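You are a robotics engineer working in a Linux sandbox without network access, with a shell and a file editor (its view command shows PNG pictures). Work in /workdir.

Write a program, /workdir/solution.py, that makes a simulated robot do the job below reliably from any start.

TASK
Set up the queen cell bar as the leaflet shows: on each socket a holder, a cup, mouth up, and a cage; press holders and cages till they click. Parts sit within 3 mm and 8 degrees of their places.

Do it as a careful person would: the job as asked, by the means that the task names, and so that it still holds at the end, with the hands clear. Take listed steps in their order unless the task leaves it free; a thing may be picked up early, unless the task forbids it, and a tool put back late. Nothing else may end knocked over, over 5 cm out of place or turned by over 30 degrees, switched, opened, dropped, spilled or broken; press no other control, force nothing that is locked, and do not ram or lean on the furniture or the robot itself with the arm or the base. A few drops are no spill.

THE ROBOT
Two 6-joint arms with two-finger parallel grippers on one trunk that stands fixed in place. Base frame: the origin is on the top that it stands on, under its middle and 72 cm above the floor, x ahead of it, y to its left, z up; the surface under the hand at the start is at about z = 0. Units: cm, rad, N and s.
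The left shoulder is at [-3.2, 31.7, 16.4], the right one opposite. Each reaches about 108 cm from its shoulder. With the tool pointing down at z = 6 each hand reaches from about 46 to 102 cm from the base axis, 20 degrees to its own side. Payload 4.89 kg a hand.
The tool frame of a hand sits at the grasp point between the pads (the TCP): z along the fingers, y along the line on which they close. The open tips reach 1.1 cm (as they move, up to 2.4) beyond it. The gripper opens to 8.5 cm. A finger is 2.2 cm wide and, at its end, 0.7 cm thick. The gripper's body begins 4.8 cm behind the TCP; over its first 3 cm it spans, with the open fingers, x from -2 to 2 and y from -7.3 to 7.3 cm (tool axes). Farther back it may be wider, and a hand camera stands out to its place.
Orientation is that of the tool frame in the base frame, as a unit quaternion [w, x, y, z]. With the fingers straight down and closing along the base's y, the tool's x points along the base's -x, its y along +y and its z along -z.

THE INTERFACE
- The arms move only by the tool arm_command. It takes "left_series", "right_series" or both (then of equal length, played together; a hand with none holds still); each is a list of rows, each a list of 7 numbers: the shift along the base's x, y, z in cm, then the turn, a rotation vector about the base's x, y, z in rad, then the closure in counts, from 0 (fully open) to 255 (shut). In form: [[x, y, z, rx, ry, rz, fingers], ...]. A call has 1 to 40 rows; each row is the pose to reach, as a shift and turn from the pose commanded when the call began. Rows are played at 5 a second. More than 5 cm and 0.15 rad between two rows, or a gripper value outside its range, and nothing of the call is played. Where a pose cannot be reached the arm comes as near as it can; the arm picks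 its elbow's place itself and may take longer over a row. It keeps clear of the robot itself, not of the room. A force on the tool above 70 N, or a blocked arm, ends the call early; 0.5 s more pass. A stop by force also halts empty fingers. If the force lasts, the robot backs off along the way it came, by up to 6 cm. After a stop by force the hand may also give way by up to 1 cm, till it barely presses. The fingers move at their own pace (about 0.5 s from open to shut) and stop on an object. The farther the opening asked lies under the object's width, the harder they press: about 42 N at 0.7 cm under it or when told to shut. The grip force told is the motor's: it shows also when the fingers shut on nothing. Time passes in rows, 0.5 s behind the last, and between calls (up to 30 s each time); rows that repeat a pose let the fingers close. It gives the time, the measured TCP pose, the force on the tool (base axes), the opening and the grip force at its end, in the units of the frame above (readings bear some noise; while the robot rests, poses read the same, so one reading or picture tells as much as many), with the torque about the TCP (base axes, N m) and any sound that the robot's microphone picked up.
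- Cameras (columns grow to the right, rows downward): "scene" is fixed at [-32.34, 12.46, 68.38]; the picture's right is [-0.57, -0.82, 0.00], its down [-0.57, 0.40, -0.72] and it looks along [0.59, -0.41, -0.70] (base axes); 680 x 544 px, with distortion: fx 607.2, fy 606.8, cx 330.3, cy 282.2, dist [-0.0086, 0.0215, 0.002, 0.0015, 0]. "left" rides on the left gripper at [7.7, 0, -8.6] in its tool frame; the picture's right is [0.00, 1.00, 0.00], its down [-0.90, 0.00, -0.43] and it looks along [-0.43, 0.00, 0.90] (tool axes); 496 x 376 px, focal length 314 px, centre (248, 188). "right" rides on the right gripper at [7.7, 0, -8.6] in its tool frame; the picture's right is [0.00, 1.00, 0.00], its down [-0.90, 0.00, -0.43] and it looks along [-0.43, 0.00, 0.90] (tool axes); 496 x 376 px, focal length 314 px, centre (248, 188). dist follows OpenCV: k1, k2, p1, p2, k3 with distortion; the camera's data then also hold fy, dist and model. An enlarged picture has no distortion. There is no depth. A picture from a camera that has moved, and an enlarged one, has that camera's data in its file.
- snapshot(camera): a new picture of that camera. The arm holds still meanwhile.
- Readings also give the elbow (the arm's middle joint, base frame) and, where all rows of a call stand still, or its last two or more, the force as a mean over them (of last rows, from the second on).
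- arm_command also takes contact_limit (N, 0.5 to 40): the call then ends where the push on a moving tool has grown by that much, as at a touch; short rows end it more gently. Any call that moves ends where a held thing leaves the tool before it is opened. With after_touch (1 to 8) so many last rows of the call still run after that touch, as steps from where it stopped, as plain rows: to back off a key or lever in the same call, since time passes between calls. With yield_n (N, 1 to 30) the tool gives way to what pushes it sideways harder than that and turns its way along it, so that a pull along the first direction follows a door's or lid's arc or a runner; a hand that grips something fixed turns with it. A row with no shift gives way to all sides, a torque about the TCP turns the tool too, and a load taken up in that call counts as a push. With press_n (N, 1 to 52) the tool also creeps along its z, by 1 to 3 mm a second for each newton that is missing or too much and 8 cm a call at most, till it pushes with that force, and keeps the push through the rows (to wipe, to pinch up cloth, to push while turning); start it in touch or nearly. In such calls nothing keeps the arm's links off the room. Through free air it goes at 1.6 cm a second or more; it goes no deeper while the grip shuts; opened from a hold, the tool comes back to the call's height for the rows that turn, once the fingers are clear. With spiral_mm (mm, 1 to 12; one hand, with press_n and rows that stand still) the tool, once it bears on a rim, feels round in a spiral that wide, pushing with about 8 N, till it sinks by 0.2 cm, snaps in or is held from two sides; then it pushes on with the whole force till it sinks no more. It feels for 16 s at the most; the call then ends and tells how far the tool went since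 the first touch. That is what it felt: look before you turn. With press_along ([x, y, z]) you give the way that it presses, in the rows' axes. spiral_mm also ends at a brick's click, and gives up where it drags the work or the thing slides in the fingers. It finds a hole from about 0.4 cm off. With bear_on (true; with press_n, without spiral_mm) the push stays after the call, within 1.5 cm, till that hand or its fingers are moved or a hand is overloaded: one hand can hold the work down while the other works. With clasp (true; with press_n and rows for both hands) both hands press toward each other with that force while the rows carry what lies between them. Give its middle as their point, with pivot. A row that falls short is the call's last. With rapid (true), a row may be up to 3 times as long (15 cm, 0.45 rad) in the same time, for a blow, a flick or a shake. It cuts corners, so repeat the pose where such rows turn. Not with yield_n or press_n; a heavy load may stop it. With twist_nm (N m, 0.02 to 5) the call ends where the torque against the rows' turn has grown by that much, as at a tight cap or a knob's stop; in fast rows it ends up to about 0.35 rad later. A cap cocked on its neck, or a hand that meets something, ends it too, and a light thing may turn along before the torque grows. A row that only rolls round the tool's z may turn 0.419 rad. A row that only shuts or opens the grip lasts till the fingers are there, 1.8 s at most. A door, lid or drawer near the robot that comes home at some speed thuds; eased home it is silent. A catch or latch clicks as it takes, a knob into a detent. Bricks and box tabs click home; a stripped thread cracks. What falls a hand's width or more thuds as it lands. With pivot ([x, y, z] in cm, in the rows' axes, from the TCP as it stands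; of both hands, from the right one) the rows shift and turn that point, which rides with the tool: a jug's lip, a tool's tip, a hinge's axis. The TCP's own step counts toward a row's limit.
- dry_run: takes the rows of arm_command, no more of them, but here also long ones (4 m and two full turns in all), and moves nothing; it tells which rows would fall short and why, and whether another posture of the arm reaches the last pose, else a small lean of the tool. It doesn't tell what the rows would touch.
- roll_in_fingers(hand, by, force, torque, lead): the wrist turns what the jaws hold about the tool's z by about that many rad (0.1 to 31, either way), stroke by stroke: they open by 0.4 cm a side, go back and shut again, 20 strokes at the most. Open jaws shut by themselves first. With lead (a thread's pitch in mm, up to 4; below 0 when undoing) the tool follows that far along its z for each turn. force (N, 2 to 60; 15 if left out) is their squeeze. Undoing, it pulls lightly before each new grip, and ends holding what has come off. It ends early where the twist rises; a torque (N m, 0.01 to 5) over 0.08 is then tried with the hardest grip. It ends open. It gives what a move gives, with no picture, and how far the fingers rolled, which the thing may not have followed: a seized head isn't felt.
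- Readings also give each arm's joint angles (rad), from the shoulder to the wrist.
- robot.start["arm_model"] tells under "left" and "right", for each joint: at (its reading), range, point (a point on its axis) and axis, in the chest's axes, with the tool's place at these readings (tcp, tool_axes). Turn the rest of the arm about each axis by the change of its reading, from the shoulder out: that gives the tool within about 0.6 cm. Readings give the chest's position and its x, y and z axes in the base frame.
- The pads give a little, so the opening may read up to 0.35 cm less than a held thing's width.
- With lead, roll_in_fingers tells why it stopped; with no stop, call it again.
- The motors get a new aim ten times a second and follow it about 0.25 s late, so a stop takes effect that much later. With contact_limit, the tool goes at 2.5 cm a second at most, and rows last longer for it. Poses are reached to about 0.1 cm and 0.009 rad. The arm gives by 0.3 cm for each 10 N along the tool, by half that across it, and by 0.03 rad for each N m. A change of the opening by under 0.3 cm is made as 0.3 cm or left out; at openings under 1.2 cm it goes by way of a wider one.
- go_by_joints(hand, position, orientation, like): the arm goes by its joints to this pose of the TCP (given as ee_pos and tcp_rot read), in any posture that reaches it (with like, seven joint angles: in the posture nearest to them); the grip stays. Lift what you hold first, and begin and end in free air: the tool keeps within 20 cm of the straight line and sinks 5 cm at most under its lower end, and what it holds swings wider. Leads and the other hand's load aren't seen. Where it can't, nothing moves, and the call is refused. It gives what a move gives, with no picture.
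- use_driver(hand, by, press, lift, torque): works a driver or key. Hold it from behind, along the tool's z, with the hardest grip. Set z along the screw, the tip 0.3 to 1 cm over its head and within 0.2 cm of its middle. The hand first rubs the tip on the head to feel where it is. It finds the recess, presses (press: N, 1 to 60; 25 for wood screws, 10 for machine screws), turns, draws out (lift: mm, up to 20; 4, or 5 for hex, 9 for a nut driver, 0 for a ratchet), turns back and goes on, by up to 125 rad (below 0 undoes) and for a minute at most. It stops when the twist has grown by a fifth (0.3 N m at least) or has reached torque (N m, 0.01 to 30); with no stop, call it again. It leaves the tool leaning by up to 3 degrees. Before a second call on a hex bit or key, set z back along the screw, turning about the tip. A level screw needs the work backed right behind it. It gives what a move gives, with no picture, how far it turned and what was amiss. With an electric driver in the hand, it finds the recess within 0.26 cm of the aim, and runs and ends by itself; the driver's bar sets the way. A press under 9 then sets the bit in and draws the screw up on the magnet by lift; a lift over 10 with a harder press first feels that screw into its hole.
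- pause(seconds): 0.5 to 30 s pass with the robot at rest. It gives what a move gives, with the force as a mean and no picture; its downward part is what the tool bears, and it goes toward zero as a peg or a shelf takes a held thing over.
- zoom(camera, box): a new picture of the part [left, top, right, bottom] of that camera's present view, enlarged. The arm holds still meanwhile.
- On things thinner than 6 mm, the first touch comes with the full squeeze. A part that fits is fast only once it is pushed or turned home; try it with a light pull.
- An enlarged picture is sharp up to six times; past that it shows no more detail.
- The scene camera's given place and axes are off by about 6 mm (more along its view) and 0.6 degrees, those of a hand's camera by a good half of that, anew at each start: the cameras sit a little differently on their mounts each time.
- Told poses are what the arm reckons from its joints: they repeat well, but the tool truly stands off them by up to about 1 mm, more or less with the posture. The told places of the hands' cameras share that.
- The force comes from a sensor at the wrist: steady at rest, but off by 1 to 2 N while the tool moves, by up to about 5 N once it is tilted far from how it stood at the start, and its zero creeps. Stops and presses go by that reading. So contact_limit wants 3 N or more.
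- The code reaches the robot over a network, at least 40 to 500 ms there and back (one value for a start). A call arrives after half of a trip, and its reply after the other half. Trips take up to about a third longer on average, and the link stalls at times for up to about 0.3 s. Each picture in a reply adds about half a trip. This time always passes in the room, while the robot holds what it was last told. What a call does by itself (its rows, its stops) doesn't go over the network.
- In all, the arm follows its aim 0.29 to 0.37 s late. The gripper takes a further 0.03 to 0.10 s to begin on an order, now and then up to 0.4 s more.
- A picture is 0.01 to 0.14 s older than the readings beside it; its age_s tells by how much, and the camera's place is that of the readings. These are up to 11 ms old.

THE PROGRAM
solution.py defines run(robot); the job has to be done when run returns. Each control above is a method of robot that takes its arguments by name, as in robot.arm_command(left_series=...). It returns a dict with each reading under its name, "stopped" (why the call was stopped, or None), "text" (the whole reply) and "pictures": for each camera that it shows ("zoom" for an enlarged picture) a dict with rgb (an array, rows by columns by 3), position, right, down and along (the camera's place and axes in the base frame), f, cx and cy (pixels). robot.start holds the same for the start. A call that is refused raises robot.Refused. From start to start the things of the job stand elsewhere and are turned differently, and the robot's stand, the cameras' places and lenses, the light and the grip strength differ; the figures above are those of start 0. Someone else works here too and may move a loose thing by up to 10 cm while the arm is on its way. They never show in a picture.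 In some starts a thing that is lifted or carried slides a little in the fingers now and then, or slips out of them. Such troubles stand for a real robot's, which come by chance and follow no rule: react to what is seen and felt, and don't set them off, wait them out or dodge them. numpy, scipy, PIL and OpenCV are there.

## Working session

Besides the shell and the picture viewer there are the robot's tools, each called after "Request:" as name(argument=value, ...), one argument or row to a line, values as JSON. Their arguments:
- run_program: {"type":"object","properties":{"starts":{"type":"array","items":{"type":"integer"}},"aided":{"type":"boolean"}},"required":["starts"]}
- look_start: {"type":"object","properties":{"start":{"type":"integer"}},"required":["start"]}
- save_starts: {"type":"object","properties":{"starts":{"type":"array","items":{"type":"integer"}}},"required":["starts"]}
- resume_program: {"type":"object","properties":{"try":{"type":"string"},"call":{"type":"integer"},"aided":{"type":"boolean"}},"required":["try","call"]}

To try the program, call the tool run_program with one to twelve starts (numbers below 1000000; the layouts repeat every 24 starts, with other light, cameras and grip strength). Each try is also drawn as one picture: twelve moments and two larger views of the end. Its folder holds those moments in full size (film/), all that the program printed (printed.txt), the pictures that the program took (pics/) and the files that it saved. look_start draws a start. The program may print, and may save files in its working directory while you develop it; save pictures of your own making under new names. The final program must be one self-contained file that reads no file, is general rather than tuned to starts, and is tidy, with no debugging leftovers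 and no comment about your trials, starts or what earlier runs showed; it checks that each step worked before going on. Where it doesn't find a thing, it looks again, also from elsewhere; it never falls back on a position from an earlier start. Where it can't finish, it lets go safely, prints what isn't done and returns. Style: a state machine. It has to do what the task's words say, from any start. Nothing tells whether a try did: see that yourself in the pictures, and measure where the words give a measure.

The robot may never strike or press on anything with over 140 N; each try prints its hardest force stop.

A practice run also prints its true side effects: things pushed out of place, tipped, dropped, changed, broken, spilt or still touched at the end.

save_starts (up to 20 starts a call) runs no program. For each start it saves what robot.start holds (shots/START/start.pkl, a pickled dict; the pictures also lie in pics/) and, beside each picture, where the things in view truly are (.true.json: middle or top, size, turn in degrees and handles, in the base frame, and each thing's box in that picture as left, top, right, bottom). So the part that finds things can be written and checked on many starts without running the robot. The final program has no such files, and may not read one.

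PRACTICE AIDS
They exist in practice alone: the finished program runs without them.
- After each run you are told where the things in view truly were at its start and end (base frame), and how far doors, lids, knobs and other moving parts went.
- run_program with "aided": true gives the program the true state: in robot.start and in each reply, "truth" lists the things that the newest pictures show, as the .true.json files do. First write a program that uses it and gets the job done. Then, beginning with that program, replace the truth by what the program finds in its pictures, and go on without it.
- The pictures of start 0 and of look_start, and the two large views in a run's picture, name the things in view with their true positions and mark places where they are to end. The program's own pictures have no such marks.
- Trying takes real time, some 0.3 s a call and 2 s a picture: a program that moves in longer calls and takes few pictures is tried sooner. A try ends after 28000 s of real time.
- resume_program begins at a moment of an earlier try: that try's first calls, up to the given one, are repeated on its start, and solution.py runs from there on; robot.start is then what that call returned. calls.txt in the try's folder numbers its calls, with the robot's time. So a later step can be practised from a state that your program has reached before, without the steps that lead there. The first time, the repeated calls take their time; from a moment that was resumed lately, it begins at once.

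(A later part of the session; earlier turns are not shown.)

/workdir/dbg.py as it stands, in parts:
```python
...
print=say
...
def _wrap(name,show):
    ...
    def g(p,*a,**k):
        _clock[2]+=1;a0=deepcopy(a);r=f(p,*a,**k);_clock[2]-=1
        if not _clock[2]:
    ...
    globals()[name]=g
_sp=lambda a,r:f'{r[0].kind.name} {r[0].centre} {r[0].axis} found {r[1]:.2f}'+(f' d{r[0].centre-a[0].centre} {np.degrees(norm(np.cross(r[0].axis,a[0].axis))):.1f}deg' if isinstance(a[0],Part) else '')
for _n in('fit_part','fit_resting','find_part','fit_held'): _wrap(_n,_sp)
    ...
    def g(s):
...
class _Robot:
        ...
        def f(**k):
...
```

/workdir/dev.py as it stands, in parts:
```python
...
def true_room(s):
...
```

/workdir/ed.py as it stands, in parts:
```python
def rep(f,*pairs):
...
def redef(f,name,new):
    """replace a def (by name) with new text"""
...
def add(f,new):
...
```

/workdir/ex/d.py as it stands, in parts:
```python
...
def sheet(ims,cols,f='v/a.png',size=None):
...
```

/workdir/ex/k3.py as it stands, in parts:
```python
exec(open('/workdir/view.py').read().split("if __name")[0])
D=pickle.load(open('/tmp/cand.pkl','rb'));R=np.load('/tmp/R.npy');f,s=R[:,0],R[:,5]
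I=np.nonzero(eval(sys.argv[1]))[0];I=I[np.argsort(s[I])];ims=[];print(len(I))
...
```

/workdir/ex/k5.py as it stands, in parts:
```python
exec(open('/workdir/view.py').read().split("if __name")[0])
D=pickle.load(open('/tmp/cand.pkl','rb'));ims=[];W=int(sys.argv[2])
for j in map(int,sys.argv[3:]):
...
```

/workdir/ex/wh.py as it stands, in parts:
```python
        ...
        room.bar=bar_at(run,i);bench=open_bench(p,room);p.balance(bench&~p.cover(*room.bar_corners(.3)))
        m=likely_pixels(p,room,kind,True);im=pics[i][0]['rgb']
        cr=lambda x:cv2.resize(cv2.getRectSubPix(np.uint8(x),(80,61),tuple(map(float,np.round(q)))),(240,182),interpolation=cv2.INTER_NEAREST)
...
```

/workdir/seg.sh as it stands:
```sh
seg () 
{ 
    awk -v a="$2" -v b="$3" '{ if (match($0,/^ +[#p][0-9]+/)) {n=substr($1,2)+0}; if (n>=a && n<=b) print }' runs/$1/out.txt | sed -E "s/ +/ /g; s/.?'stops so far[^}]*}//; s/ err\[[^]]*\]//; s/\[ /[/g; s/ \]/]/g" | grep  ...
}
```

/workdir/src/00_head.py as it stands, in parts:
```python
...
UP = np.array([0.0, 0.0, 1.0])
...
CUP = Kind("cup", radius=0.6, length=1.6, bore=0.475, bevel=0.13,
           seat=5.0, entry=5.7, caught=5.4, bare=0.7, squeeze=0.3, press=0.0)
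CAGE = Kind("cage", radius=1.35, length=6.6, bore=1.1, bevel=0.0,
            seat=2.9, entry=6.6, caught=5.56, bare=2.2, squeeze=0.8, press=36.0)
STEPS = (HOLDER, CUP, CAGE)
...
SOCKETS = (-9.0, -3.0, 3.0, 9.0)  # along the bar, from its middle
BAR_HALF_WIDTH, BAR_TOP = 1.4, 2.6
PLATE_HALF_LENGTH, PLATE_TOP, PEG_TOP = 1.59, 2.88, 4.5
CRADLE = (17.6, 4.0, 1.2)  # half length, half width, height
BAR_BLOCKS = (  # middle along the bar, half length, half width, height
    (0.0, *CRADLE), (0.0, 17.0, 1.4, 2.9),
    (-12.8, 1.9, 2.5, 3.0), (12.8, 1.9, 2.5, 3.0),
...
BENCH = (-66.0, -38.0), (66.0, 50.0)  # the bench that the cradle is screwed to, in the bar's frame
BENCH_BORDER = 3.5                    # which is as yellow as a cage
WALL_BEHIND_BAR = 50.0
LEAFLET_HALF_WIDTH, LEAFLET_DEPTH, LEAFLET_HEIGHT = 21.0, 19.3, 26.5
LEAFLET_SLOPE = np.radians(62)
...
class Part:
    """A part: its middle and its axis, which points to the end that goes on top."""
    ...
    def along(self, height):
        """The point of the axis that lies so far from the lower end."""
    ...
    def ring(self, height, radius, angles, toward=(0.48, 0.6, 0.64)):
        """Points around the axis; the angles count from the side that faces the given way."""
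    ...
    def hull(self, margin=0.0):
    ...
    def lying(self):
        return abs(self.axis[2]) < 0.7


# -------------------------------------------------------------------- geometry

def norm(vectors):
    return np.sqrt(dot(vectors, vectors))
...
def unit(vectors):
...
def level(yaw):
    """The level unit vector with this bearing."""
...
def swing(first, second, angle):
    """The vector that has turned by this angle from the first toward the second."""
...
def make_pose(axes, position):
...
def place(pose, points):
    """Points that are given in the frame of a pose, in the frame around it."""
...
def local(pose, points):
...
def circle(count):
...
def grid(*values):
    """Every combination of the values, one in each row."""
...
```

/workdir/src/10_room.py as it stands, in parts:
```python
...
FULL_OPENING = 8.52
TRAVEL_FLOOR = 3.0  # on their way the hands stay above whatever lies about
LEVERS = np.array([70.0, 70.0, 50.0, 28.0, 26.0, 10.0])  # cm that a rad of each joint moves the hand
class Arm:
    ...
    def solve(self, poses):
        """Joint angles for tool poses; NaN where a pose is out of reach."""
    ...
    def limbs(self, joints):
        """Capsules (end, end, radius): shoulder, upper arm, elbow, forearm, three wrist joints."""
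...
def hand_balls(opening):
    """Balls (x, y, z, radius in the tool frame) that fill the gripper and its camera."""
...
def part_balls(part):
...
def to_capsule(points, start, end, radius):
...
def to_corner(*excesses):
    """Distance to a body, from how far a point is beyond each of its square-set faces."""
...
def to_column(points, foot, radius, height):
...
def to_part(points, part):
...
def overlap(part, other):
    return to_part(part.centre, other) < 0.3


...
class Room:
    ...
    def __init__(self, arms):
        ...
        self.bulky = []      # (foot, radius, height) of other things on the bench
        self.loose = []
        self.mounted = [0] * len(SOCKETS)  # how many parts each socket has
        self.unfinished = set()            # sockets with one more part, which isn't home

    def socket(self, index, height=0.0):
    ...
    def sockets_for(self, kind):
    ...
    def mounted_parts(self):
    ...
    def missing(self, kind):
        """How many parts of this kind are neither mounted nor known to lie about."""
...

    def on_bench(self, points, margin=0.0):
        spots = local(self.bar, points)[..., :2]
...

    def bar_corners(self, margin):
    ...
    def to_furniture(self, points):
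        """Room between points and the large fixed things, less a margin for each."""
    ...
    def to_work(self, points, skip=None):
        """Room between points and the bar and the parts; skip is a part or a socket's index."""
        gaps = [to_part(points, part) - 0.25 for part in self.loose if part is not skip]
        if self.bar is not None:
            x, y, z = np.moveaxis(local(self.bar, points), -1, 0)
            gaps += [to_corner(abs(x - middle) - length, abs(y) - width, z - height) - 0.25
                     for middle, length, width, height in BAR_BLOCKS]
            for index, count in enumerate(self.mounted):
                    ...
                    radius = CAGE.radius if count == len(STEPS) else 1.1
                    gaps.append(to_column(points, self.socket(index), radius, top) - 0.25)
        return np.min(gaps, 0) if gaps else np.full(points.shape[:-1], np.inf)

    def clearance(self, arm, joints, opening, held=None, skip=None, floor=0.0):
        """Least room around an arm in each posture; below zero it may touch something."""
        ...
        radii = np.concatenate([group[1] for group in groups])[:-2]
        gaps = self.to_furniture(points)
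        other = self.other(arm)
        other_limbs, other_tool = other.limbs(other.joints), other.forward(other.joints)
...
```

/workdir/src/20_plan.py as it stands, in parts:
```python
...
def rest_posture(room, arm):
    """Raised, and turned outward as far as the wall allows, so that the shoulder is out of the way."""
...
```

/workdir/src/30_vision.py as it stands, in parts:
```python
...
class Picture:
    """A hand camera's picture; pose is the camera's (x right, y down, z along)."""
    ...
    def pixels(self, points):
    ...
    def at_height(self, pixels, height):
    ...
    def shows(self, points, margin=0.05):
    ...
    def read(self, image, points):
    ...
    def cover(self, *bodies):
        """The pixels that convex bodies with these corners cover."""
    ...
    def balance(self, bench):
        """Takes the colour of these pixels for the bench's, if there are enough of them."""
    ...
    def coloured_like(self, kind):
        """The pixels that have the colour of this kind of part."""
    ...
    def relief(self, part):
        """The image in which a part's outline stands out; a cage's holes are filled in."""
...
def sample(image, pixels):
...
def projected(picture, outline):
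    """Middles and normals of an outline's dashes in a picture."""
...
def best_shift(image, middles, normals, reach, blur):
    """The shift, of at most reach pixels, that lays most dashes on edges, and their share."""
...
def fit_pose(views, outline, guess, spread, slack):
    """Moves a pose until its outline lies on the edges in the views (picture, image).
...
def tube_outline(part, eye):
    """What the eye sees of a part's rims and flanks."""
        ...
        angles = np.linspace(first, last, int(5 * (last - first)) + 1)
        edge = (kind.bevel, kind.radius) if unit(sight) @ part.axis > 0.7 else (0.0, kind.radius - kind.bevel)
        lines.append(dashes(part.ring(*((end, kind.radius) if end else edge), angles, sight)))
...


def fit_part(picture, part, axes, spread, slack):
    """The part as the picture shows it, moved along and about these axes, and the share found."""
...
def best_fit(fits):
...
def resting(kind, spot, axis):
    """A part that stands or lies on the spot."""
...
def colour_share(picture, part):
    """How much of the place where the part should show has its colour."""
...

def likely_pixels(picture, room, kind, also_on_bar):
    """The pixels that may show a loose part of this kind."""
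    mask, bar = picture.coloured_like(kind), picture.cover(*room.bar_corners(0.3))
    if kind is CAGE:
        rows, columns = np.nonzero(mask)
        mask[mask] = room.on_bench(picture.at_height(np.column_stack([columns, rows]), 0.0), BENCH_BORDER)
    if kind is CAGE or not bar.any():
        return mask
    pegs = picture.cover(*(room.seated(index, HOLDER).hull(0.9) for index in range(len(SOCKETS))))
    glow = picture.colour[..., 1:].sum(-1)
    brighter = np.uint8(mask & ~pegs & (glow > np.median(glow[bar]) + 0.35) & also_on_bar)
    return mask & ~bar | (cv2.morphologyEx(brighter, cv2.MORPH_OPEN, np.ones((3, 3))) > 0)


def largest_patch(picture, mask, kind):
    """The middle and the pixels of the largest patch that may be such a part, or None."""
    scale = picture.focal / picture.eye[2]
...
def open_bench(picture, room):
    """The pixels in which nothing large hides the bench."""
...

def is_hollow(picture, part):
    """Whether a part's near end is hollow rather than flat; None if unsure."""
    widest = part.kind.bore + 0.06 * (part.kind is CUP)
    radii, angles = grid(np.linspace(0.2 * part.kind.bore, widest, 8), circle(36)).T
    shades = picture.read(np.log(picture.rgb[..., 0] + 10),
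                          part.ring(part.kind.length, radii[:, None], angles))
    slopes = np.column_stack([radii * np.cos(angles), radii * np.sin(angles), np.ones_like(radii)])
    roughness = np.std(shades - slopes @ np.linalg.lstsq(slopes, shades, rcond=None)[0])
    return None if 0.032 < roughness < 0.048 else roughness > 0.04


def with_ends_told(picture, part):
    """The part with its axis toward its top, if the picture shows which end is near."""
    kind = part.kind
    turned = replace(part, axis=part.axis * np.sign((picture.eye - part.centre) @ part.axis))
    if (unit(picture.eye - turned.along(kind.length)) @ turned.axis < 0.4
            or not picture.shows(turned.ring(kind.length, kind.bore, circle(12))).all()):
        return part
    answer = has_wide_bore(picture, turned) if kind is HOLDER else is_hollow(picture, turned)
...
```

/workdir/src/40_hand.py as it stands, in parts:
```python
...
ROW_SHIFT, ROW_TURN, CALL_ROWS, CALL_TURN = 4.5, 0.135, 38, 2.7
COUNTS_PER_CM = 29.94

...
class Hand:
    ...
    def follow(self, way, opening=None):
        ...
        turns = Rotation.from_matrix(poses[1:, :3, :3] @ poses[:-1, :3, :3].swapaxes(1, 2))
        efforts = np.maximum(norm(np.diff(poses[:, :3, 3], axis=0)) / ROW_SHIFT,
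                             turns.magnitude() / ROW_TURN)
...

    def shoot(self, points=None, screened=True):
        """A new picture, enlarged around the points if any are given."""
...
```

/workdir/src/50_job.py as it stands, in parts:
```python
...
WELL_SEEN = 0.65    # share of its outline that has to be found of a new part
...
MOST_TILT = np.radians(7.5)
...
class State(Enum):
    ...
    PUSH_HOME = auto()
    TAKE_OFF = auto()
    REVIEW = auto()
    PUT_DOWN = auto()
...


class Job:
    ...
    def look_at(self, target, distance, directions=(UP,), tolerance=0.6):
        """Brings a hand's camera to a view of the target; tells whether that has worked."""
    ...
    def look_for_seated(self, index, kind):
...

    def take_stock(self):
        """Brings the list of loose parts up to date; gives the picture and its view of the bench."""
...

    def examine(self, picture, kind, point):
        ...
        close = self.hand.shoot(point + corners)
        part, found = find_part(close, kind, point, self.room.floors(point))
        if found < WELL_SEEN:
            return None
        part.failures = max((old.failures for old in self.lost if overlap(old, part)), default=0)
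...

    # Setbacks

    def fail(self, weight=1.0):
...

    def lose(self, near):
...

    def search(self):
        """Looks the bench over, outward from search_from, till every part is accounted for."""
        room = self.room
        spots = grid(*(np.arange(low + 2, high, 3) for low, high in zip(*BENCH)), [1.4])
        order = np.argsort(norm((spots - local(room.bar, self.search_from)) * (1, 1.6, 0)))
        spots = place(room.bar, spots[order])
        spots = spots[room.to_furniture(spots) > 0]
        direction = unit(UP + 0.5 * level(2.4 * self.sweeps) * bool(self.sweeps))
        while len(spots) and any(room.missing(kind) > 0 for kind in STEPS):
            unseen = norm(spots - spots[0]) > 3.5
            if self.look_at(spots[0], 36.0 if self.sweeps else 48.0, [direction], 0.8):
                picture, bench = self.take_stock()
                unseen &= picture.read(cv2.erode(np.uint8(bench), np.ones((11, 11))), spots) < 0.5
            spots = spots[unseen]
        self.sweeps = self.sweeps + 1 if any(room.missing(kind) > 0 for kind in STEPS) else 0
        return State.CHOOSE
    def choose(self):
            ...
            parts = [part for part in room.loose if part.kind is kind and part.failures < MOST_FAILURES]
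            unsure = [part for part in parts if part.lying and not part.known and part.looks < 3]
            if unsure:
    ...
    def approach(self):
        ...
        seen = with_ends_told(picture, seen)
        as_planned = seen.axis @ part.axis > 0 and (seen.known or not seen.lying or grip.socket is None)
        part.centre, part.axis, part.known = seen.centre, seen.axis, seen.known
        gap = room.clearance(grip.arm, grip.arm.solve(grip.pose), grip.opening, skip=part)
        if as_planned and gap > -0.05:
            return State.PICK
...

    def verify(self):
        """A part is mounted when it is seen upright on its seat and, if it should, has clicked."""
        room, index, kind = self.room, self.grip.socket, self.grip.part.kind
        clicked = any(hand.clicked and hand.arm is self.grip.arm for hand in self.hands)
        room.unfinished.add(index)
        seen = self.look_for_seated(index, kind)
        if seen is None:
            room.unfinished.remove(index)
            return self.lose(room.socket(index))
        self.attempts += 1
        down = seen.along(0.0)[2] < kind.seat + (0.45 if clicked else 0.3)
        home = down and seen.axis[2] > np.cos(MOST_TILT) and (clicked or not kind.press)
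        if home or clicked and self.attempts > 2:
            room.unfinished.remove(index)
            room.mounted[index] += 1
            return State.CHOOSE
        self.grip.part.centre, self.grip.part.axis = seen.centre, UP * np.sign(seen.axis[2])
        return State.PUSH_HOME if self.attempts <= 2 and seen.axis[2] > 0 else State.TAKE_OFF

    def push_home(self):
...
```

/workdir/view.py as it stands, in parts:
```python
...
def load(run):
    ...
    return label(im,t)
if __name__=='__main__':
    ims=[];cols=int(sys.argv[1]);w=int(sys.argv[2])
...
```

View /workdir/v/a.png

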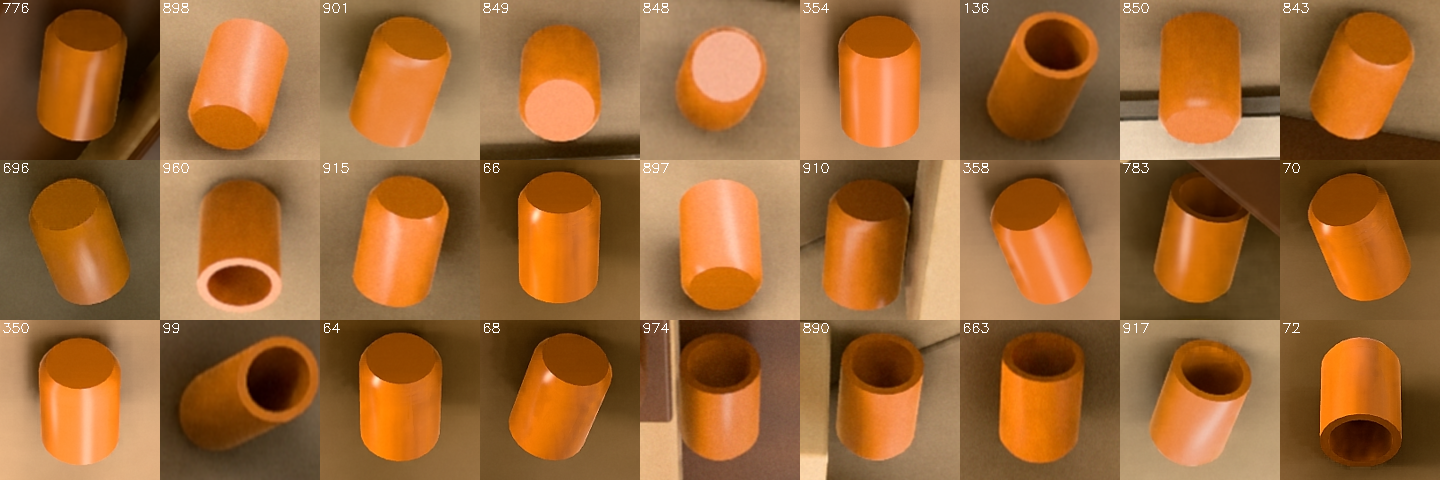

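```bash
cd /workdir && export OMP_NUM_THREADS=1; python3 - <<'E'
from ed import *
rep('30','(0.0, kind.radius - kind.bevel)','(0.0, kind.radius - kind.bevel / 2)')
E
cat > ex/k4.py <<'E'
exec(open('/workdir/view.py').read().split("if __name")[0])
D=pickle.load(open('/tmp/cand.pkl','rb'));R=np.load('/tmp/R.npy');f,s=R[:,0],R[:,5]
E=[];B=[776,898,901,849,848,354,850,843,696,915,66,897,910,358,70,350,64,68]
for j,(run,i,st,pd,k,c,ax,_) in enumerate(D):
    if j in(136,960,99): print(j,run,i,st);continue
    if s[j]>.95 and f[j]>.44 and k=='cup':
        p=Picture(*pd);q=Part(KK[k],c,ax)
        fits=[fit_part(p,replace(q,axis=q.axis*g*np.sign((p.eye-c)@ax)),np.eye(3),(1,1,0,0,0,.3*q.lying),.1) for g in(1,-1)]
        b=best_fit(fits)[0];t=replace(b,axis=b.axis*np.sign((p.eye-c)@b.axis));cs=unit(p.eye-t.along(1.6))@t.axis
        if cs<.4: continue
        L=np.log(p.rgb[...,0]+10);o=[]
        for w in(.36,.42,.47):
            radii,angles=grid(np.linspace(.08,w,8),circle(36)).T
            sh=p.read(L,t.ring(1.6,radii[:,None],angles));S=np.column_stack([radii*np.cos(angles),radii*np.sin(angles),radii**0]);o.append(np.std(sh-S@np.linalg.lstsq(S,sh,rcond=None)[0]))
        rim=p.read(L,t.ring(1.6,.51,circle(36)))-p.read(L,t.ring(1.6,.41,circle(36)))
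        E.append((*o,np.median(rim),fits[0][1],fits[1][1],q.lying,j in B,j))
E=np.array(E,float);np.set_printoptions(precision=3)
for b in(0,1):
  for l in (0,1):
    m=(E[:,6]==l)&(E[:,7]==b);print('bottom' if b else 'top','lying' if l else 'st',m.sum());print(np.percentile(E[m,:6],[0,10,50,90,100],0).T)
E
python3 ex/k4.py | sed -E 's/ +/ /g'
```

```text
99 013_start20 20 search
136 013_start20 225 search
960 015_start7 620 inspect
top st 202
[[0.024 0.033 0.084 0.15 0.19 ]
 [0.028 0.046 0.121 0.191 0.279]
 [0.12 0.158 0.247 0.341 0.468]
 [0.309 0.52 0.669 0.893 1.067]
 [0.625 0.887 0.98 1. 1. ]
 [0.451 0.554 0.656 0.8 0.839]]
top lying 10
[[0.029 0.029 0.066 0.097 0.107]
 [0.038 0.038 0.08 0.111 0.131]
 [0.082 0.107 0.139 0.166 0.22 ]
 [0.039 0.169 0.324 0.388 0.408]
 [0.69 0.699 0.914 0.95 0.966]
 [0.5 0.593 0.698 0.747 0.793]]
bottom st 3
[[ 0.003 0.003 0.005 0.005 0.005]
 [ 0.003 0.003 0.005 0.005 0.005]
 [ 0.005 0.006 0.008 0.01 0.01 ]
 [-0.048 -0.048 -0.046 -0.036 -0.034]
 [ 0.677 0.71 0.84 0.879 0.889]
 [ 0.648 0.67 0.758 0.76 0.76 ]]
bottom lying 15
[[ 0.006 0.007 0.008 0.024 0.094]
 [ 0.008 0.008 0.01 0.069 0.132]
 [ 0.022 0.026 0.041 0.085 0.156]
 [-0.042 -0.018 0.005 0.023 0.027]
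 [ 0.5 0.564 0.633 0.728 0.793]
 [ 0.6 0.64 0.69 0.767 0.767]]
```

```bash
cd /workdir && . ./seg.sh; seg 015_start12 706 730 150 | grep -v "ends_told\|find_part" | cut -c1-135 | awk '!/^ #/ || /stopped/'; grep -h "^APPROACH.*#705\|^APPROACH.*#574" runs/015_start{12,21}/out.txt | cut -c50-; seg 015_start21 575 603 150 | grep -v "ends_told\|find_part" | cut -c1-135 | awk '!/^ #/ || /stopped/'
```

```text
 p713 fit_resting cup [14.84 -21.06 0.6] [-0.46 0.89 0.] found 0.83 d[0.07 0.06 0.] 1.7deg
PICK t=1090 #713 [2, 2, 1, 1] loose 7 
 p716 fit_held cup [14.85 -21.09 0.65] [-0.46 0.89 0.] found 0.84 d[0.04 -0.01 0.06] 0.0deg
 TRUE ref cup d[-0.01 -0.02 0.01] tilt 90 yaw 28.0
ALIGN t=1105 #717 [2, 2, 1, 1] loose 6 
 p720 bar True [27.12 -22.24] -44.93
 p722 fit_held cup [29.23 -24.34 7.6] [-0. -0. 1.] found 0.64 d[-0.03 -0.07 0.04] 0.0deg
 TRUE held cup d[0.04 -0.07 0.02] tilt 1 yaw -132.0
INSERT t=1115 #722 [2, 2, 1, 1] loose 6 
 #723 r n9 at[30.41 -22.42 8.58] F[1.2 3. 3.7] w1.15/20 low[29.29 -24.38 6.81] {'stopped': 'touch'}
ALIGN t=1118 #724 [2, 2, 1, 1] loose 6 
 p726 bar True [27.15 -22.21] -44.95
 p728 fit_held cup [29.21 -24.27 7.57] [0. 0.01 1.] found 0.75 d[-0.01 -0.02 0.04] 0.0deg
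 TRUE held cup d[0.08 0.02 0.05] tilt 1 yaw -132.0
INSERT t=1121 #728 [2, 2, 1, 1] loose 6 
 #729 r n9 at[30.38 -22.36 8.56] F[1.5 2.1 4.] w1.15/20 low[29.26 -24.32 6.79] {'stopped': 'touch'}
PUT_DOWN t=1124 #730 [2, 2, 1, 1] loose 6 
up[ 14.77 -21.12   0.6 ] [-0.44  0.9   0.  ] tilt 33 cost 9.2 sock 2 fails 0
[25.89 -8.    0.6 ] [-0.6 -0.8 -0. ] tilt 33 cost 8.4 sock 0 fails 0
 p581 fit_resting cup [26. -7.9 0.6] [-0.59 -0.81 0.] found 0.81 d[0.1 0.1 0.] 0.9deg
PICK t=892 #581 [1, 2, 2, 1] loose 5 
 p584 fit_held cup [26.08 -7.88 0.67] [-0.59 -0.8 -0.] found 0.84 d[0. 0.05 0.04] 0.0deg
 TRUE ref cup d[0.02 0.03 -0.03] tilt 90 yaw -35.0
ALIGN t=902 #585 [1, 2, 2, 1] loose 4 
 p588 bar True [26.95 -22.34] -45.15
 p590 fit_held cup [20.54 -15.95 7.48] [-0. -0. 1.] found 0.83 d[0.02 0.02 0.] 0.0deg
 TRUE held cup d[0.16 -0.08 -0.02] tilt 1 yaw 113.0
INSERT t=911 #590 [1, 2, 2, 1] loose 4 
 #591 l n9 at[18.71 -17.16 7.24] F[-2.2 0. -0.6] w1.2/18 low[20.69 -16.04 5.51] {'stopped': 'touch'}
 #592 l n2 at[18.57 -17.2 7.24] F[-2. 0.1 0.4] w1.2/18 low[20.52 -16.02 5.52] {'stopped': 'it sank and bears again, or is held from two
ALIGN t=921 #593 [1, 2, 2, 1] loose 4 
 p595 bar True [26.88 -22.25] -45.20
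 p597 fit_held cup [20.55 -15.97 7.45] [0.01 0. 1.] found 0.80 d[0.02 0.02 -0.] 0.0deg
 TRUE held cup d[0.15 -0.05 0.] tilt 1 yaw 112.0
INSERT t=924 #597 [1, 2, 2, 1] loose 4 
 #598 l n9 at[18.62 -17.02 7.3] F[-2.2 -0.6 -1.1] w1.2/18 low[20.6 -15.89 5.57] {'stopped': 'touch'}
 #599 l n2 at[18.65 -17.17 6.96] F[-2.2 -0.2 0.3] w1.15/18 low[20.65 -16.04 5.25] {'stopped': 'it sank and bears again, or is held from
RELEASE t=944 #599 [1, 2, 2, 1] loose 4 
VERIFY t=948 #601 [1, 2, 2, 1] loose 4 
 p602 fit_part cup [20.55 -16.07 5.86] [0.02 -0.01 1.] found 0.80 d[0.01 -0.2 0.06] 1.0deg
 TRUE seated0 cup d[0.36 -0.13 0.] tilt 1 yaw 109.0
SEARCH t=948 #602 [2, 2, 2, 1] loose 4 
```

```bash
cd /workdir && export OMP_NUM_THREADS=1; . ./seg.sh; seg 015_start12 717 725 100 | grep "^ #"; cat > ex/b1.py <<'E'
exec(open('/workdir/view.py').read().split("if __name")[0])
O=[]
for run in sorted(sum([glob.glob(f'runs/{p}_*/dbg.pkl') for p in sys.argv[1:]],[])):
    run=run.split('/')[1]
    if run in('015_start4','015_start10'): continue
    pics,fits=load(run);tb=true_room(int(run.split('start')[1])).bar
    if abs(tb[0,3]-27.2)<.01: tb[:2,3]=27.22,-22.27
    steep=None;last=None
    for n,st,i,a,r in fits:
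        if n=='bar':
            p=pic(run,i);k=np.argmin([norm(p.pixels(place(tb,[x,0,2.6]))-p.size/2) for x in SOCKETS]);S=[SOCKETS[k],0,0];el=unit(p.eye-place(tb,S)-2.6*UP)[2]
            if el>.6 and p.focal>400: steep=r[0]
            last=(p,a,r,S,el) if st=='align' else None
        if n=='held' and last and last[4]<.6 and a[2]:
            p,a0,r0,S,el=last;last=None
            free,f=fit_pose([(p,p.rgb)],bar_outline,r0[0],(.5,.5,.5,0,0,.01),.3)
            he=np.array(a[2]['centre'])-a[0].centre
            e=lambda b:local(tb,place(b,S)+he)[:2]-S[:2]
            O.append([*e(r0[0]),*e(free),*e(steep),free[2,3],el,*(he@tb[:3,:3])[:2]])
O=np.array(O);print(len(O));print(np.sqrt((O**2).mean(0)));print(np.percentile(abs(O),[50,90,100],0));print(np.sqrt((((O[:,2:4]+O[:,4:6])/2)**2).mean(0)),np.sqrt((((O[:,0:2]+O[:,4:6])/2)**2).mean(0)))
E
python3 ex/b1.py 011 013 014 015
```

```text
 #717 r n4 at[14.45 -20.27 7.91] F[1.5 2.1 -0.3] w1.15/20 low[15.27 -21.85 5.66] 
 #718 r n22 at[24.71 -20.46 12.69] F[1.4 2.6 1.1] w1.15/20 low[24.01 -22.39 10.69] 
 #719 r n12 at[30.4 -22.4 8.56] F[0.3 3.3 10.] w1.15/20 low[29.27 -24.38 6.82] 
 #721 r n1 at[30.4 -22.42 8.58] F[-0.1 1.7 11.4] w1.15/20 low[29.28 -24.37 6.8] 
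 #723 r n9 at[30.41 -22.42 8.58] F[1.2 3. 3.7] w1.15/20 low[29.29 -24.38 6.81] {'stopped': 'touch'}
 #724 r n1 at[30.37 -22.37 8.61] F[1.7 2.4 6.] w1.15/20 low[29.26 -24.3 6.81] 
 #725 r n3 at[30.39 -22.41 8.57] F[2.1 3.8 8.7] w1.15/20 low[29.26 -24.36 6.8] 
54
[0.06 0.11 0.07 0.15 0.07 0.12 0.07 0.53 0.04 0.06]
[[0.05 0.08 0.05 0.12 0.04 0.1  0.07 0.55 0.03 0.04]
 [0.11 0.18 0.11 0.25 0.11 0.19 0.1  0.59 0.06 0.11]
 [0.12 0.29 0.18 0.38 0.16 0.27 0.12 0.6  0.11 0.14]]
[0.06 0.11] [0.06 0.11]
```

```bash
cd /workdir && export OMP_NUM_THREADS=1; . ./seg.sh; seg 015_start12 727 738 100 | grep "^ #"; python3 - <<'E'
exec(open('/workdir/view.py').read().split("if __name")[0])
run='015_start12';p=pic(run,722);room=true_room(12);room.loose=[];room.mounted=[2,2,1,1]
mount=make_pose(np.array([[0,1,0],[-.903,0,-.43],[-.43,0,.903]]).T,[7.7,0,-8.6]);tool=p.pose@np.linalg.inv(mount);print(p.eye,tool)
a=room.arms[1];j=a.solve(tool);print(j);room.arms[0].joints=rest_posture(room,room.arms[0])
b=hand_balls(1.2);P=place(tool,b[:,:3]);g=room.to_work(P,2)-b[:,3];print(g.min(),b[g.argmin()],local(room.bar,P[g.argmin()]),(room.to_furniture(P)-b[:,3]).min(),room.clearance(a,j,1.2,skip=2))
print([(l[0],l[1]) for l in a.limbs(j)][3:])
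sheet([shown(run,i) for i in(720,722,735,738)],4,size=(330,250))
E
```

```text
 #727 r n1 at[30.36 -22.37 8.54] F[2.5 2.3 12.5] w1.15/20 low[29.24 -24.34 6.78] 
 #729 r n9 at[30.38 -22.36 8.56] F[1.5 2.1 4.] w1.15/20 low[29.26 -24.32 6.79] {'stopped': 'touch'}
 #730 r n1 at[30.38 -22.42 8.58] F[1.8 3.3 5.8] w1.15/21 low[29.26 -24.35 6.78] 
 #731 r n22 at[11.78 -21.78 8.16] F[0. 1.5 1.] w1.15/20 low[10.24 -22.71 5.93] 
 #732 r n2 at[10.93 -21.7 7.72] F[0.3 0.8 1.3] w1.15/20 low[9.39 -22.58 5.47] 
 #733 r n14 at[10.93 -21.73 2.92] F[0.2 1.3 0.8] w1.15/20 low[9.39 -22.61 0.67] 
 #734 r n1 at[10.93 -21.73 2.92] F[-0.1 1.6 1.] w2.67/0 low[9.39 -22.61 0.67] 
 #735 r n4 at[10.95 -21.73 7.92] F[0.2 1.2 0.6] w2.67/0 
 #736 r n12 at[2.44 -24.18 13.94] F[0.5 0.3 -0.4] w8.49/0 
 #738 r n26 at[-3.72 -71.85 60.06] F[0.3 0.2 0.2] w8.49/0 
[ 35.94 -12.6    6.6 ] [[  0.27   0.87  -0.42  30.25]
 [  0.48  -0.5   -0.72 -22.5 ]
 [ -0.84   0.    -0.55   8.3 ]
 [  0.     0.     0.     1.  ]]
[0.55 0.34 1.99 1.4  1.98 2.85]
2.472449298748077 [ 0.   -1.35  1.27  0.65] [1.27 0.64 7.6 ] 4.4129278569924555 [2.35]
[(array([ 18.02, -34.55,  56.49]), array([ 42.28, -19.52,  29.62])), (array([ 43.86, -22.07,  29.62]), array([35.22, -8.13, 29.62])), (array([33.43, -9.23, 32.42]), array([40.31, -4.97, 21.61])), (array([41.76, -2.43, 23.53]), array([ 36.57, -11.49,  16.66]))]
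```

View /workdir/v/a.png

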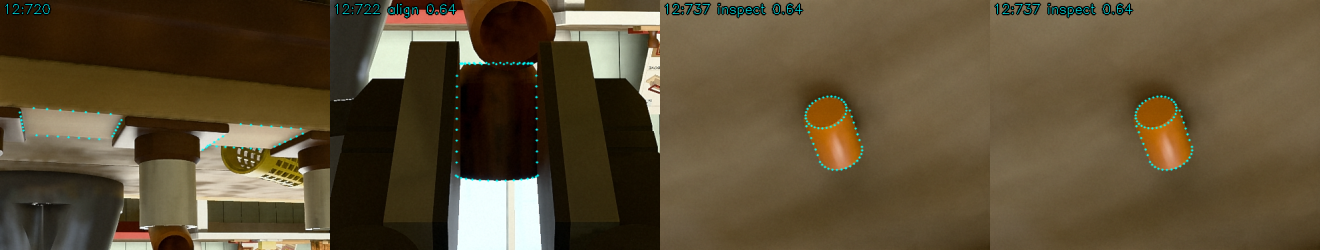

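```bash
cd /workdir && export OMP_NUM_THREADS=1; python3 - <<'E'
from ed import *
import re
# ---- room
redef('10','floors','''
    def floors(self, point, doubt=0.3):
        """The heights at which a part may rest whose middle is over this point, give or take doubt."""
        along, across, _ = abs(local(self.bar, point))
        off_cradle = max(along - CRADLE[0], across - CRADLE[1])
        off_bar = max(along - BAR_HALF_LENGTH, across - BAR_HALF_WIDTH)
        off_holder = min((norm((point - self.socket(index))[:2]) - 0.5
                          for index in self.sockets_for(CUP)), default=np.inf)
        return [height for height, off in ((0.0, 0.5 - off_cradle),
                                           (CRADLE[2], max(off_cradle, 0.5 - off_bar)),
                                           (BAR_TOP, off_bar),
                                           (CUP.entry - 0.05, off_holder)) if off < doubt]
''')
redef('10','to_furniture','''
    def to_furniture(self, points, care=None):
        """Room between points and the large fixed things, less a margin for each."""
        x, y, z = np.moveaxis(points, -1, 0)
        gaps = [(to_column(points, np.zeros(2), 5.0, 4.5), 1.1),
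                (to_column(points, np.zeros(2), 4.6, 9.0), 0.6),
                (to_corner(abs(x) - 7.6, abs(y) - 2.7, abs(z - 10.0) - 1.2), 0.7),
                (to_corner(np.hypot(x + 7.0, y) - 3.7, abs(z - 10.5) - 1.7), 0.7),
                (to_capsule(points, (-0.8, 0.0, 11.0), (-19.0, 0.0, 102.0), 2.0), 1.0)]
        for arm in self.arms:
            gaps += [(to_column(points, arm.base, 7.3, 6.8), 3.0),
                     (to_column(points, arm.base, 6.3, 23.0), 1.9)]
        if self.leaflet is not None:
            across, back, _ = np.moveaxis(local(self.leaflet, points), -1, 0)
            face = z * np.cos(LEAFLET_SLOPE) - back * np.sin(LEAFLET_SLOPE)
            profile = np.maximum(np.maximum(face, back - LEAFLET_DEPTH), z - LEAFLET_HEIGHT)
            gaps.append((to_corner(abs(across) - LEAFLET_HALF_WIDTH, profile), 1.2))
        if self.bar is not None:
            gaps.append((WALL_BEHIND_BAR - local(self.bar, points)[..., 1], 0.0))
        gaps += [(to_column(points, *thing), 1.5) for thing in self.bulky]
        return np.min([gap - (care or self.care) * margin for gap, margin in gaps], 0)
''')
rep('10','gaps = [to_part(points, part) - 0.25 for part','gaps = [to_part(points, part) for part',
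'abs(y) - width, z - height) - 0.25\n','abs(y) - width, z - height)\n',
'radius, top) - 0.25)','radius, top))',
'return np.min(gaps, 0) if gaps else','return np.min(gaps, 0) - 0.25 * self.care if gaps else',
'''        gaps = self.to_furniture(points)
        for each in self.arms:''','''        gaps = self.to_furniture(points, LEAST_CARE)
        for each in self.arms:''',
'''        self.loose = []
''','''        self.care = 1.0      # the share of the usual margins that is kept
        self.loose = []
''',
'TRAVEL_FLOOR = 3.0 ','LEAST_CARE = 0.15   # share of the margins that is kept where there is no other way\nTRAVEL_FLOOR = 3.0 ',
'''    return to_part(part.centre, other) < 0.3
''','''    return to_part(part_balls(part)[:, :3], other).min() < 0.3
''',
'''    def on_bench(''','''    def lacks_parts(self):
        return any(self.missing(kind) > 0 for kind in STEPS)

    def on_bench(''')
rep('00','BAR_HALF_WIDTH, BAR_TOP = 1.4, 2.6','BAR_HALF_LENGTH, BAR_HALF_WIDTH, BAR_TOP = 17.0, 1.4, 2.6','(0.0, 17.0, 1.4, 2.9)','(0.0, BAR_HALF_LENGTH, BAR_HALF_WIDTH, PLATE_TOP)')
# ---- vision
redef('30','fit_resting','''
def stands_out(picture, part):
    """The share of a part's silhouette along which it differs from what is around it."""
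    ways, middle = level(circle(48))[:, :2], picture.pixels(part.centre)
    extents = ((picture.pixels(part.hull()) - middle) @ ways.T).max(0)
    edge = middle + ways * (extents / np.maximum(ways @ ways.T, 1e-6)).min(1)[:, None]
    step = 0.1 * picture.scale(part.centre) * ways
    change = sample(picture.colour, edge + step) - sample(picture.colour, edge - step)
    shown = picture.shows(picture.at_height(edge, part.centre[2]))
    return (norm(change * (2.0, 1.5, 1.0)) > 0.15)[shown].sum() / max(shown.sum(), 30)


def fit_resting(picture, part, slack):
    """Measures a part that rests on something, and rates how well it is seen."""
    ends = (1, -1) if part.kind is CUP and not part.known and part.lying else (1,)
    guesses = [replace(part, axis=end * swing(part.axis, np.cross(UP, part.axis), turn))
               for turn in ((0.0, -0.06, 0.06) if part.lying else (0.0,)) for end in ends]
    spread = (1, 1, 0, 0, 0, 0.3 * part.lying)
    seen, found = best_fit(fit_part(picture, guess, np.eye(3), spread, slack) for guess in guesses)
    seen.axis *= np.sign(seen.axis @ part.axis)
    if part.kind is CAGE:
        return seen, found * (colour_share(picture, seen) > 0.35)
    distinct = stands_out(picture, seen) * (colour_share(picture, seen) > 0.3)
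    return seen, found * (distinct > 0.75) + 0.12 * (distinct > 0.95)
''')
redef('30','find_part','''
def find_part(picture, kind, point, room):
    """The part that stands or lies in the direction of the point, and how well it is seen."""
    image, scale = picture.relief(Part(kind, point, UP)), picture.scale(point)
    pixel, fits = picture.pixels(point), []
    for floor in room.floors(point, 4.0):
        guesses = []
        for axis in [UP, *level(circle(15) / 2)]:
            height = resting(kind, floor * UP, axis).centre[2]
            guess = Part(kind, picture.at_height(pixel, height), axis)
            if floor in room.floors(guess.centre, 0.5 * kind.length):
                outline = projected(picture, tube_outline(guess, picture.eye))
                shift, score = best_shift(image, *outline, 0.45 * kind.length * scale,
                                          1.0 + 0.02 * kind.length * scale)
                guess.centre = picture.at_height(pixel + shift, height)
                guesses.append((score + 0.3 * (not guess.lying), guess))
        for _, guess in sorted(guesses, key=lambda guess: -guess[0])[:4]:
            part, found = fit_resting(picture, guess, 0.1)
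            if floor in room.floors(part.centre) and (kind is CAGE or stands_out(picture, part) > 0.93):
                fits.append((part, found - 0.05 * (part.lying != (kind is CAGE))))
    return best_fit(fits)
''')
redef('30','likely_pixels','''
def likely_pixels(picture, room, kind, also_on_bar):
    """The pixels that may show a loose part of this kind that isn't known yet."""
    known = [part for part in room.mounted_parts() + room.loose if part.kind in (kind, CAGE)]
    mask = picture.coloured_like(kind) & ~picture.cover(*(part.hull(0.6) for part in known))
    bar = picture.cover(*room.bar_corners(0.3))
    if kind is CAGE:
        pixels = np.argwhere(mask)[:, ::-1]
        mask[mask] = room.on_bench(picture.at_height(pixels, 0.0), BENCH_BORDER)
    if kind is CAGE or not (mask & bar).any():
        return mask
    glow = picture.colour.sum(-1)
    brighter = glow > np.median(glow[bar & mask if kind is CUP else bar]) + 0.4 * (kind is CUP)
    on_bar = np.uint8(mask & brighter & also_on_bar)
    return mask & ~bar | (cv2.morphologyEx(on_bar, cv2.MORPH_OPEN, np.ones((2, 2))) > 0)
''')
redef('30','is_hollow','''
def is_hollow(picture, part):
    """Whether the near end of a cup or a cage is hollow rather than flat; None if unsure."""
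    def shades(radii, angles):
        return np.log(picture.read(picture.rgb[..., 0], part.ring(kind.length, radii, angles)) + 10)

    kind = part.kind
    radii, angles = grid(kind.bore * np.linspace(0.2, 0.75 if kind is CUP else 1.0, 8), circle(36)).T
    face = shades(radii[:, None], angles)
    slopes = np.column_stack([radii * np.cos(angles), radii * np.sin(angles), np.ones_like(radii)])
    roughness = np.std(face - slopes @ np.linalg.lstsq(slopes, face, rcond=None)[0])
    if kind is CAGE:
        return None if 0.032 < roughness < 0.048 else roughness > 0.04
    rim = np.median(shades(kind.bore + 0.035, circle(36)) - shades(kind.bore - 0.065, circle(36)))
    if rim > 0.1 and roughness > 0.015:
        return True
    return False if rim < 0.05 and roughness < 0.02 else None
''')
# ---- job
s=open('src/50_job.py').read()
s=re.sub(r'    def take_off\(self\):.*?return State.PICK\n\n','',s,flags=re.S).replace('    TAKE_OFF = auto()\n','')
open('src/50_job.py','w').write(s)
redef('50','verify','''
    def verify(self):
        """A part is mounted when it is seen upright on its seat and, if it should, has clicked."""
        room, index, kind = self.room, self.grip.socket, self.grip.part.kind
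        clicked = any(hand.clicked and hand.arm is self.grip.arm for hand in self.hands)
        room.unfinished.add(index)
        seen = self.look_for_seated(index, kind)
        if seen is None:
            room.unfinished.remove(index)
            return self.lose(room.socket(index))
        self.attempts += 1
        down = seen.along(0.0)[2] < kind.seat + (0.45 if clicked else 0.3)
        home = down and seen.axis[2] > np.cos(MOST_TILT) and (clicked or not kind.press)
        if home or clicked and self.attempts > 2:
            room.unfinished.remove(index)
            room.mounted[index] += 1
            return State.CHOOSE
        return State.PUSH_HOME if self.attempts <= 3 else State.CHOOSE
''')
redef('50','take_stock','''
    def take_stock(self, also_on_bar=False):
        """Brings the list of loose parts up to date; gives the picture and its view of the bench."""
        room, hand = self.room, self.hand
        picture = hand.shoot()
        bench = open_bench(picture, room)
        bare = bench & ~picture.cover(*room.bar_corners(0.3), *(p.hull() for p in room.mounted_parts()))
        hand.bench_colour = picture.balance(bare)
        room.loose = [part for part in room.loose if not picture.read(bare, part.hull()).all()
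                      or colour_share(picture, part) > (0.35 if part.kind is CAGE else 0.08)]
        for kind in STEPS:
            mask = likely_pixels(picture, room, kind, also_on_bar and room.missing(kind) > 0) & bench
            for _ in range(7):
                patch = largest_patch(picture, mask, kind)
                if patch is None:
                    break
                part = self.examine(picture, kind, patch[0])
                if part is None or picture.read(bench, part.hull()).mean() < 0.5:
                    mask &= ~patch[1]
                else:
                    room.loose = [other for other in room.loose if not overlap(other, part)] + [part]
                    mask &= ~picture.cover(part.hull(0.6))
        return picture, bench
''')
rep('50','''        part, found = find_part(close, kind, point, self.room.floors(point))
        if found < WELL_SEEN:
''','''        part, found = find_part(close, kind, point, self.room)
        if found < WELL_SEEN or any(overlap(part, other) for other in self.room.mounted_parts()):
''',
'unsure = [part for part in parts if part.lying and not part.known and part.looks < 3]',
'unsure = [part for part in parts if part.in_doubt and (part.lying or part.failures)]',
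'''        self.take_stock()
        picture = self.hand.shoot(part.hull(1.6))''','''        planned_gap = room.clearance(grip.arm, grip.arm.solve(grip.pose), grip.opening, skip=part)
        self.take_stock()
        picture = self.hand.shoot(part.hull(1.6))''',
'''(seen.known or not seen.lying or grip.socket is None)''','''(seen.known or not seen.in_doubt and (not seen.lying or grip.socket is None))''',
'if as_planned and gap > -0.05:','if as_planned and gap > min(planned_gap, 0.0) - 0.05:',
'''    # Setbacks
''','''    def sweep(self, spots, reach):
        """While a part is lacking, looks at the spots that are within reach; gives those not seen."""
        direction = unit(UP + 0.5 * level(2.4 * self.sweeps) * bool(self.sweeps))
        while len(spots) and self.room.lacks_parts() and norm((spots[0] - self.search_from)[:2]) < reach:
            unseen = norm(spots - spots[0]) > 3.5
            if self.look_at(spots[0], 36.0 if self.sweeps else 48.0, [direction], 0.8):
                picture, bench = self.take_stock()
                unseen &= picture.read(cv2.erode(np.uint8(bench), np.ones((11, 11))), spots) < 0.5
            spots = spots[unseen]
        return spots

    def sweep_cradle(self):
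        """While a part is lacking, looks closely along both sides of the bar."""
        room = self.room
        spots = grid([-11.0, 0.0, 11.0], [-2.5, 2.5], [BAR_TOP])
        for spot in spots[np.argsort(norm(spots - local(room.bar, self.search_from)))]:
            direction = unit(UP + 0.16 * spot[1] * room.bar[:3, 1])
            if room.lacks_parts() and self.look_at(place(room.bar, spot), 26.0, [direction], 0.3):
                self.take_stock(also_on_bar=True)

    # Setbacks
''')
redef('50','search','''
    def search(self):
        """Looks the bench over, outward from search_from, till every part is accounted for."""
        room = self.room
        spots = grid(*(np.arange(low + 2, high, 3) for low, high in zip(*BENCH)), [1.4])
        order = np.argsort(norm((spots - local(room.bar, self.search_from)) * (1, 1.6, 0)))
        spots = place(room.bar, spots[order])
        spots = spots[room.to_furniture(spots) > 0]
        if self.lost or self.sweeps:
            spots = self.sweep(spots, 18.0)
            self.sweep_cradle()
        self.sweep(spots, np.inf)
        self.sweeps = self.sweeps + 1 if room.lacks_parts() else 0
        return State.CHOOSE
''')
rep('00','''        return abs(self.axis[2]) < 0.7
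''','''        return abs(self.axis[2]) < 0.7

    @property
    def in_doubt(self):
        return not self.known and self.looks < 3
''')
rep('40','np.maximum(norm(np.diff(poses[:, :3, 3], axis=0)) / ROW_SHIFT,','np.maximum(norm(np.diff(poses[:, :3, 3], axis=0)) / (CARRY_SHIFT if self.held else ROW_SHIFT),',
'COUNTS_PER_CM =','CARRY_SHIFT = 2.5  # a part is carried more gently\nCOUNTS_PER_CM =')
s=open('dbg.py').read()
s=s.replace("_sp=lambda a,r:f'","_sp=lambda a,r:f'{a[0].name} none at {a[1]}' if r[0] is None else f'").replace("a0=deepcopy(a);","a0=deepcopy([x for x in a if not isinstance(x,Room)]);")
open('dbg.py','w').write(s)
E
python3 ex/wh.py 015_start7:cup:31.1,6.7,2:811:1100 015_start22:cup:23.8,-22.3,1.8:803:1200 015_start10:holder:24.5,12.6,3.6:247:600 015_start12:cup:29.3,-24.3,6.3:360:600 015_start7:holder:31.5,9.6,2.1:185:1100
```

```text
(no output)
```

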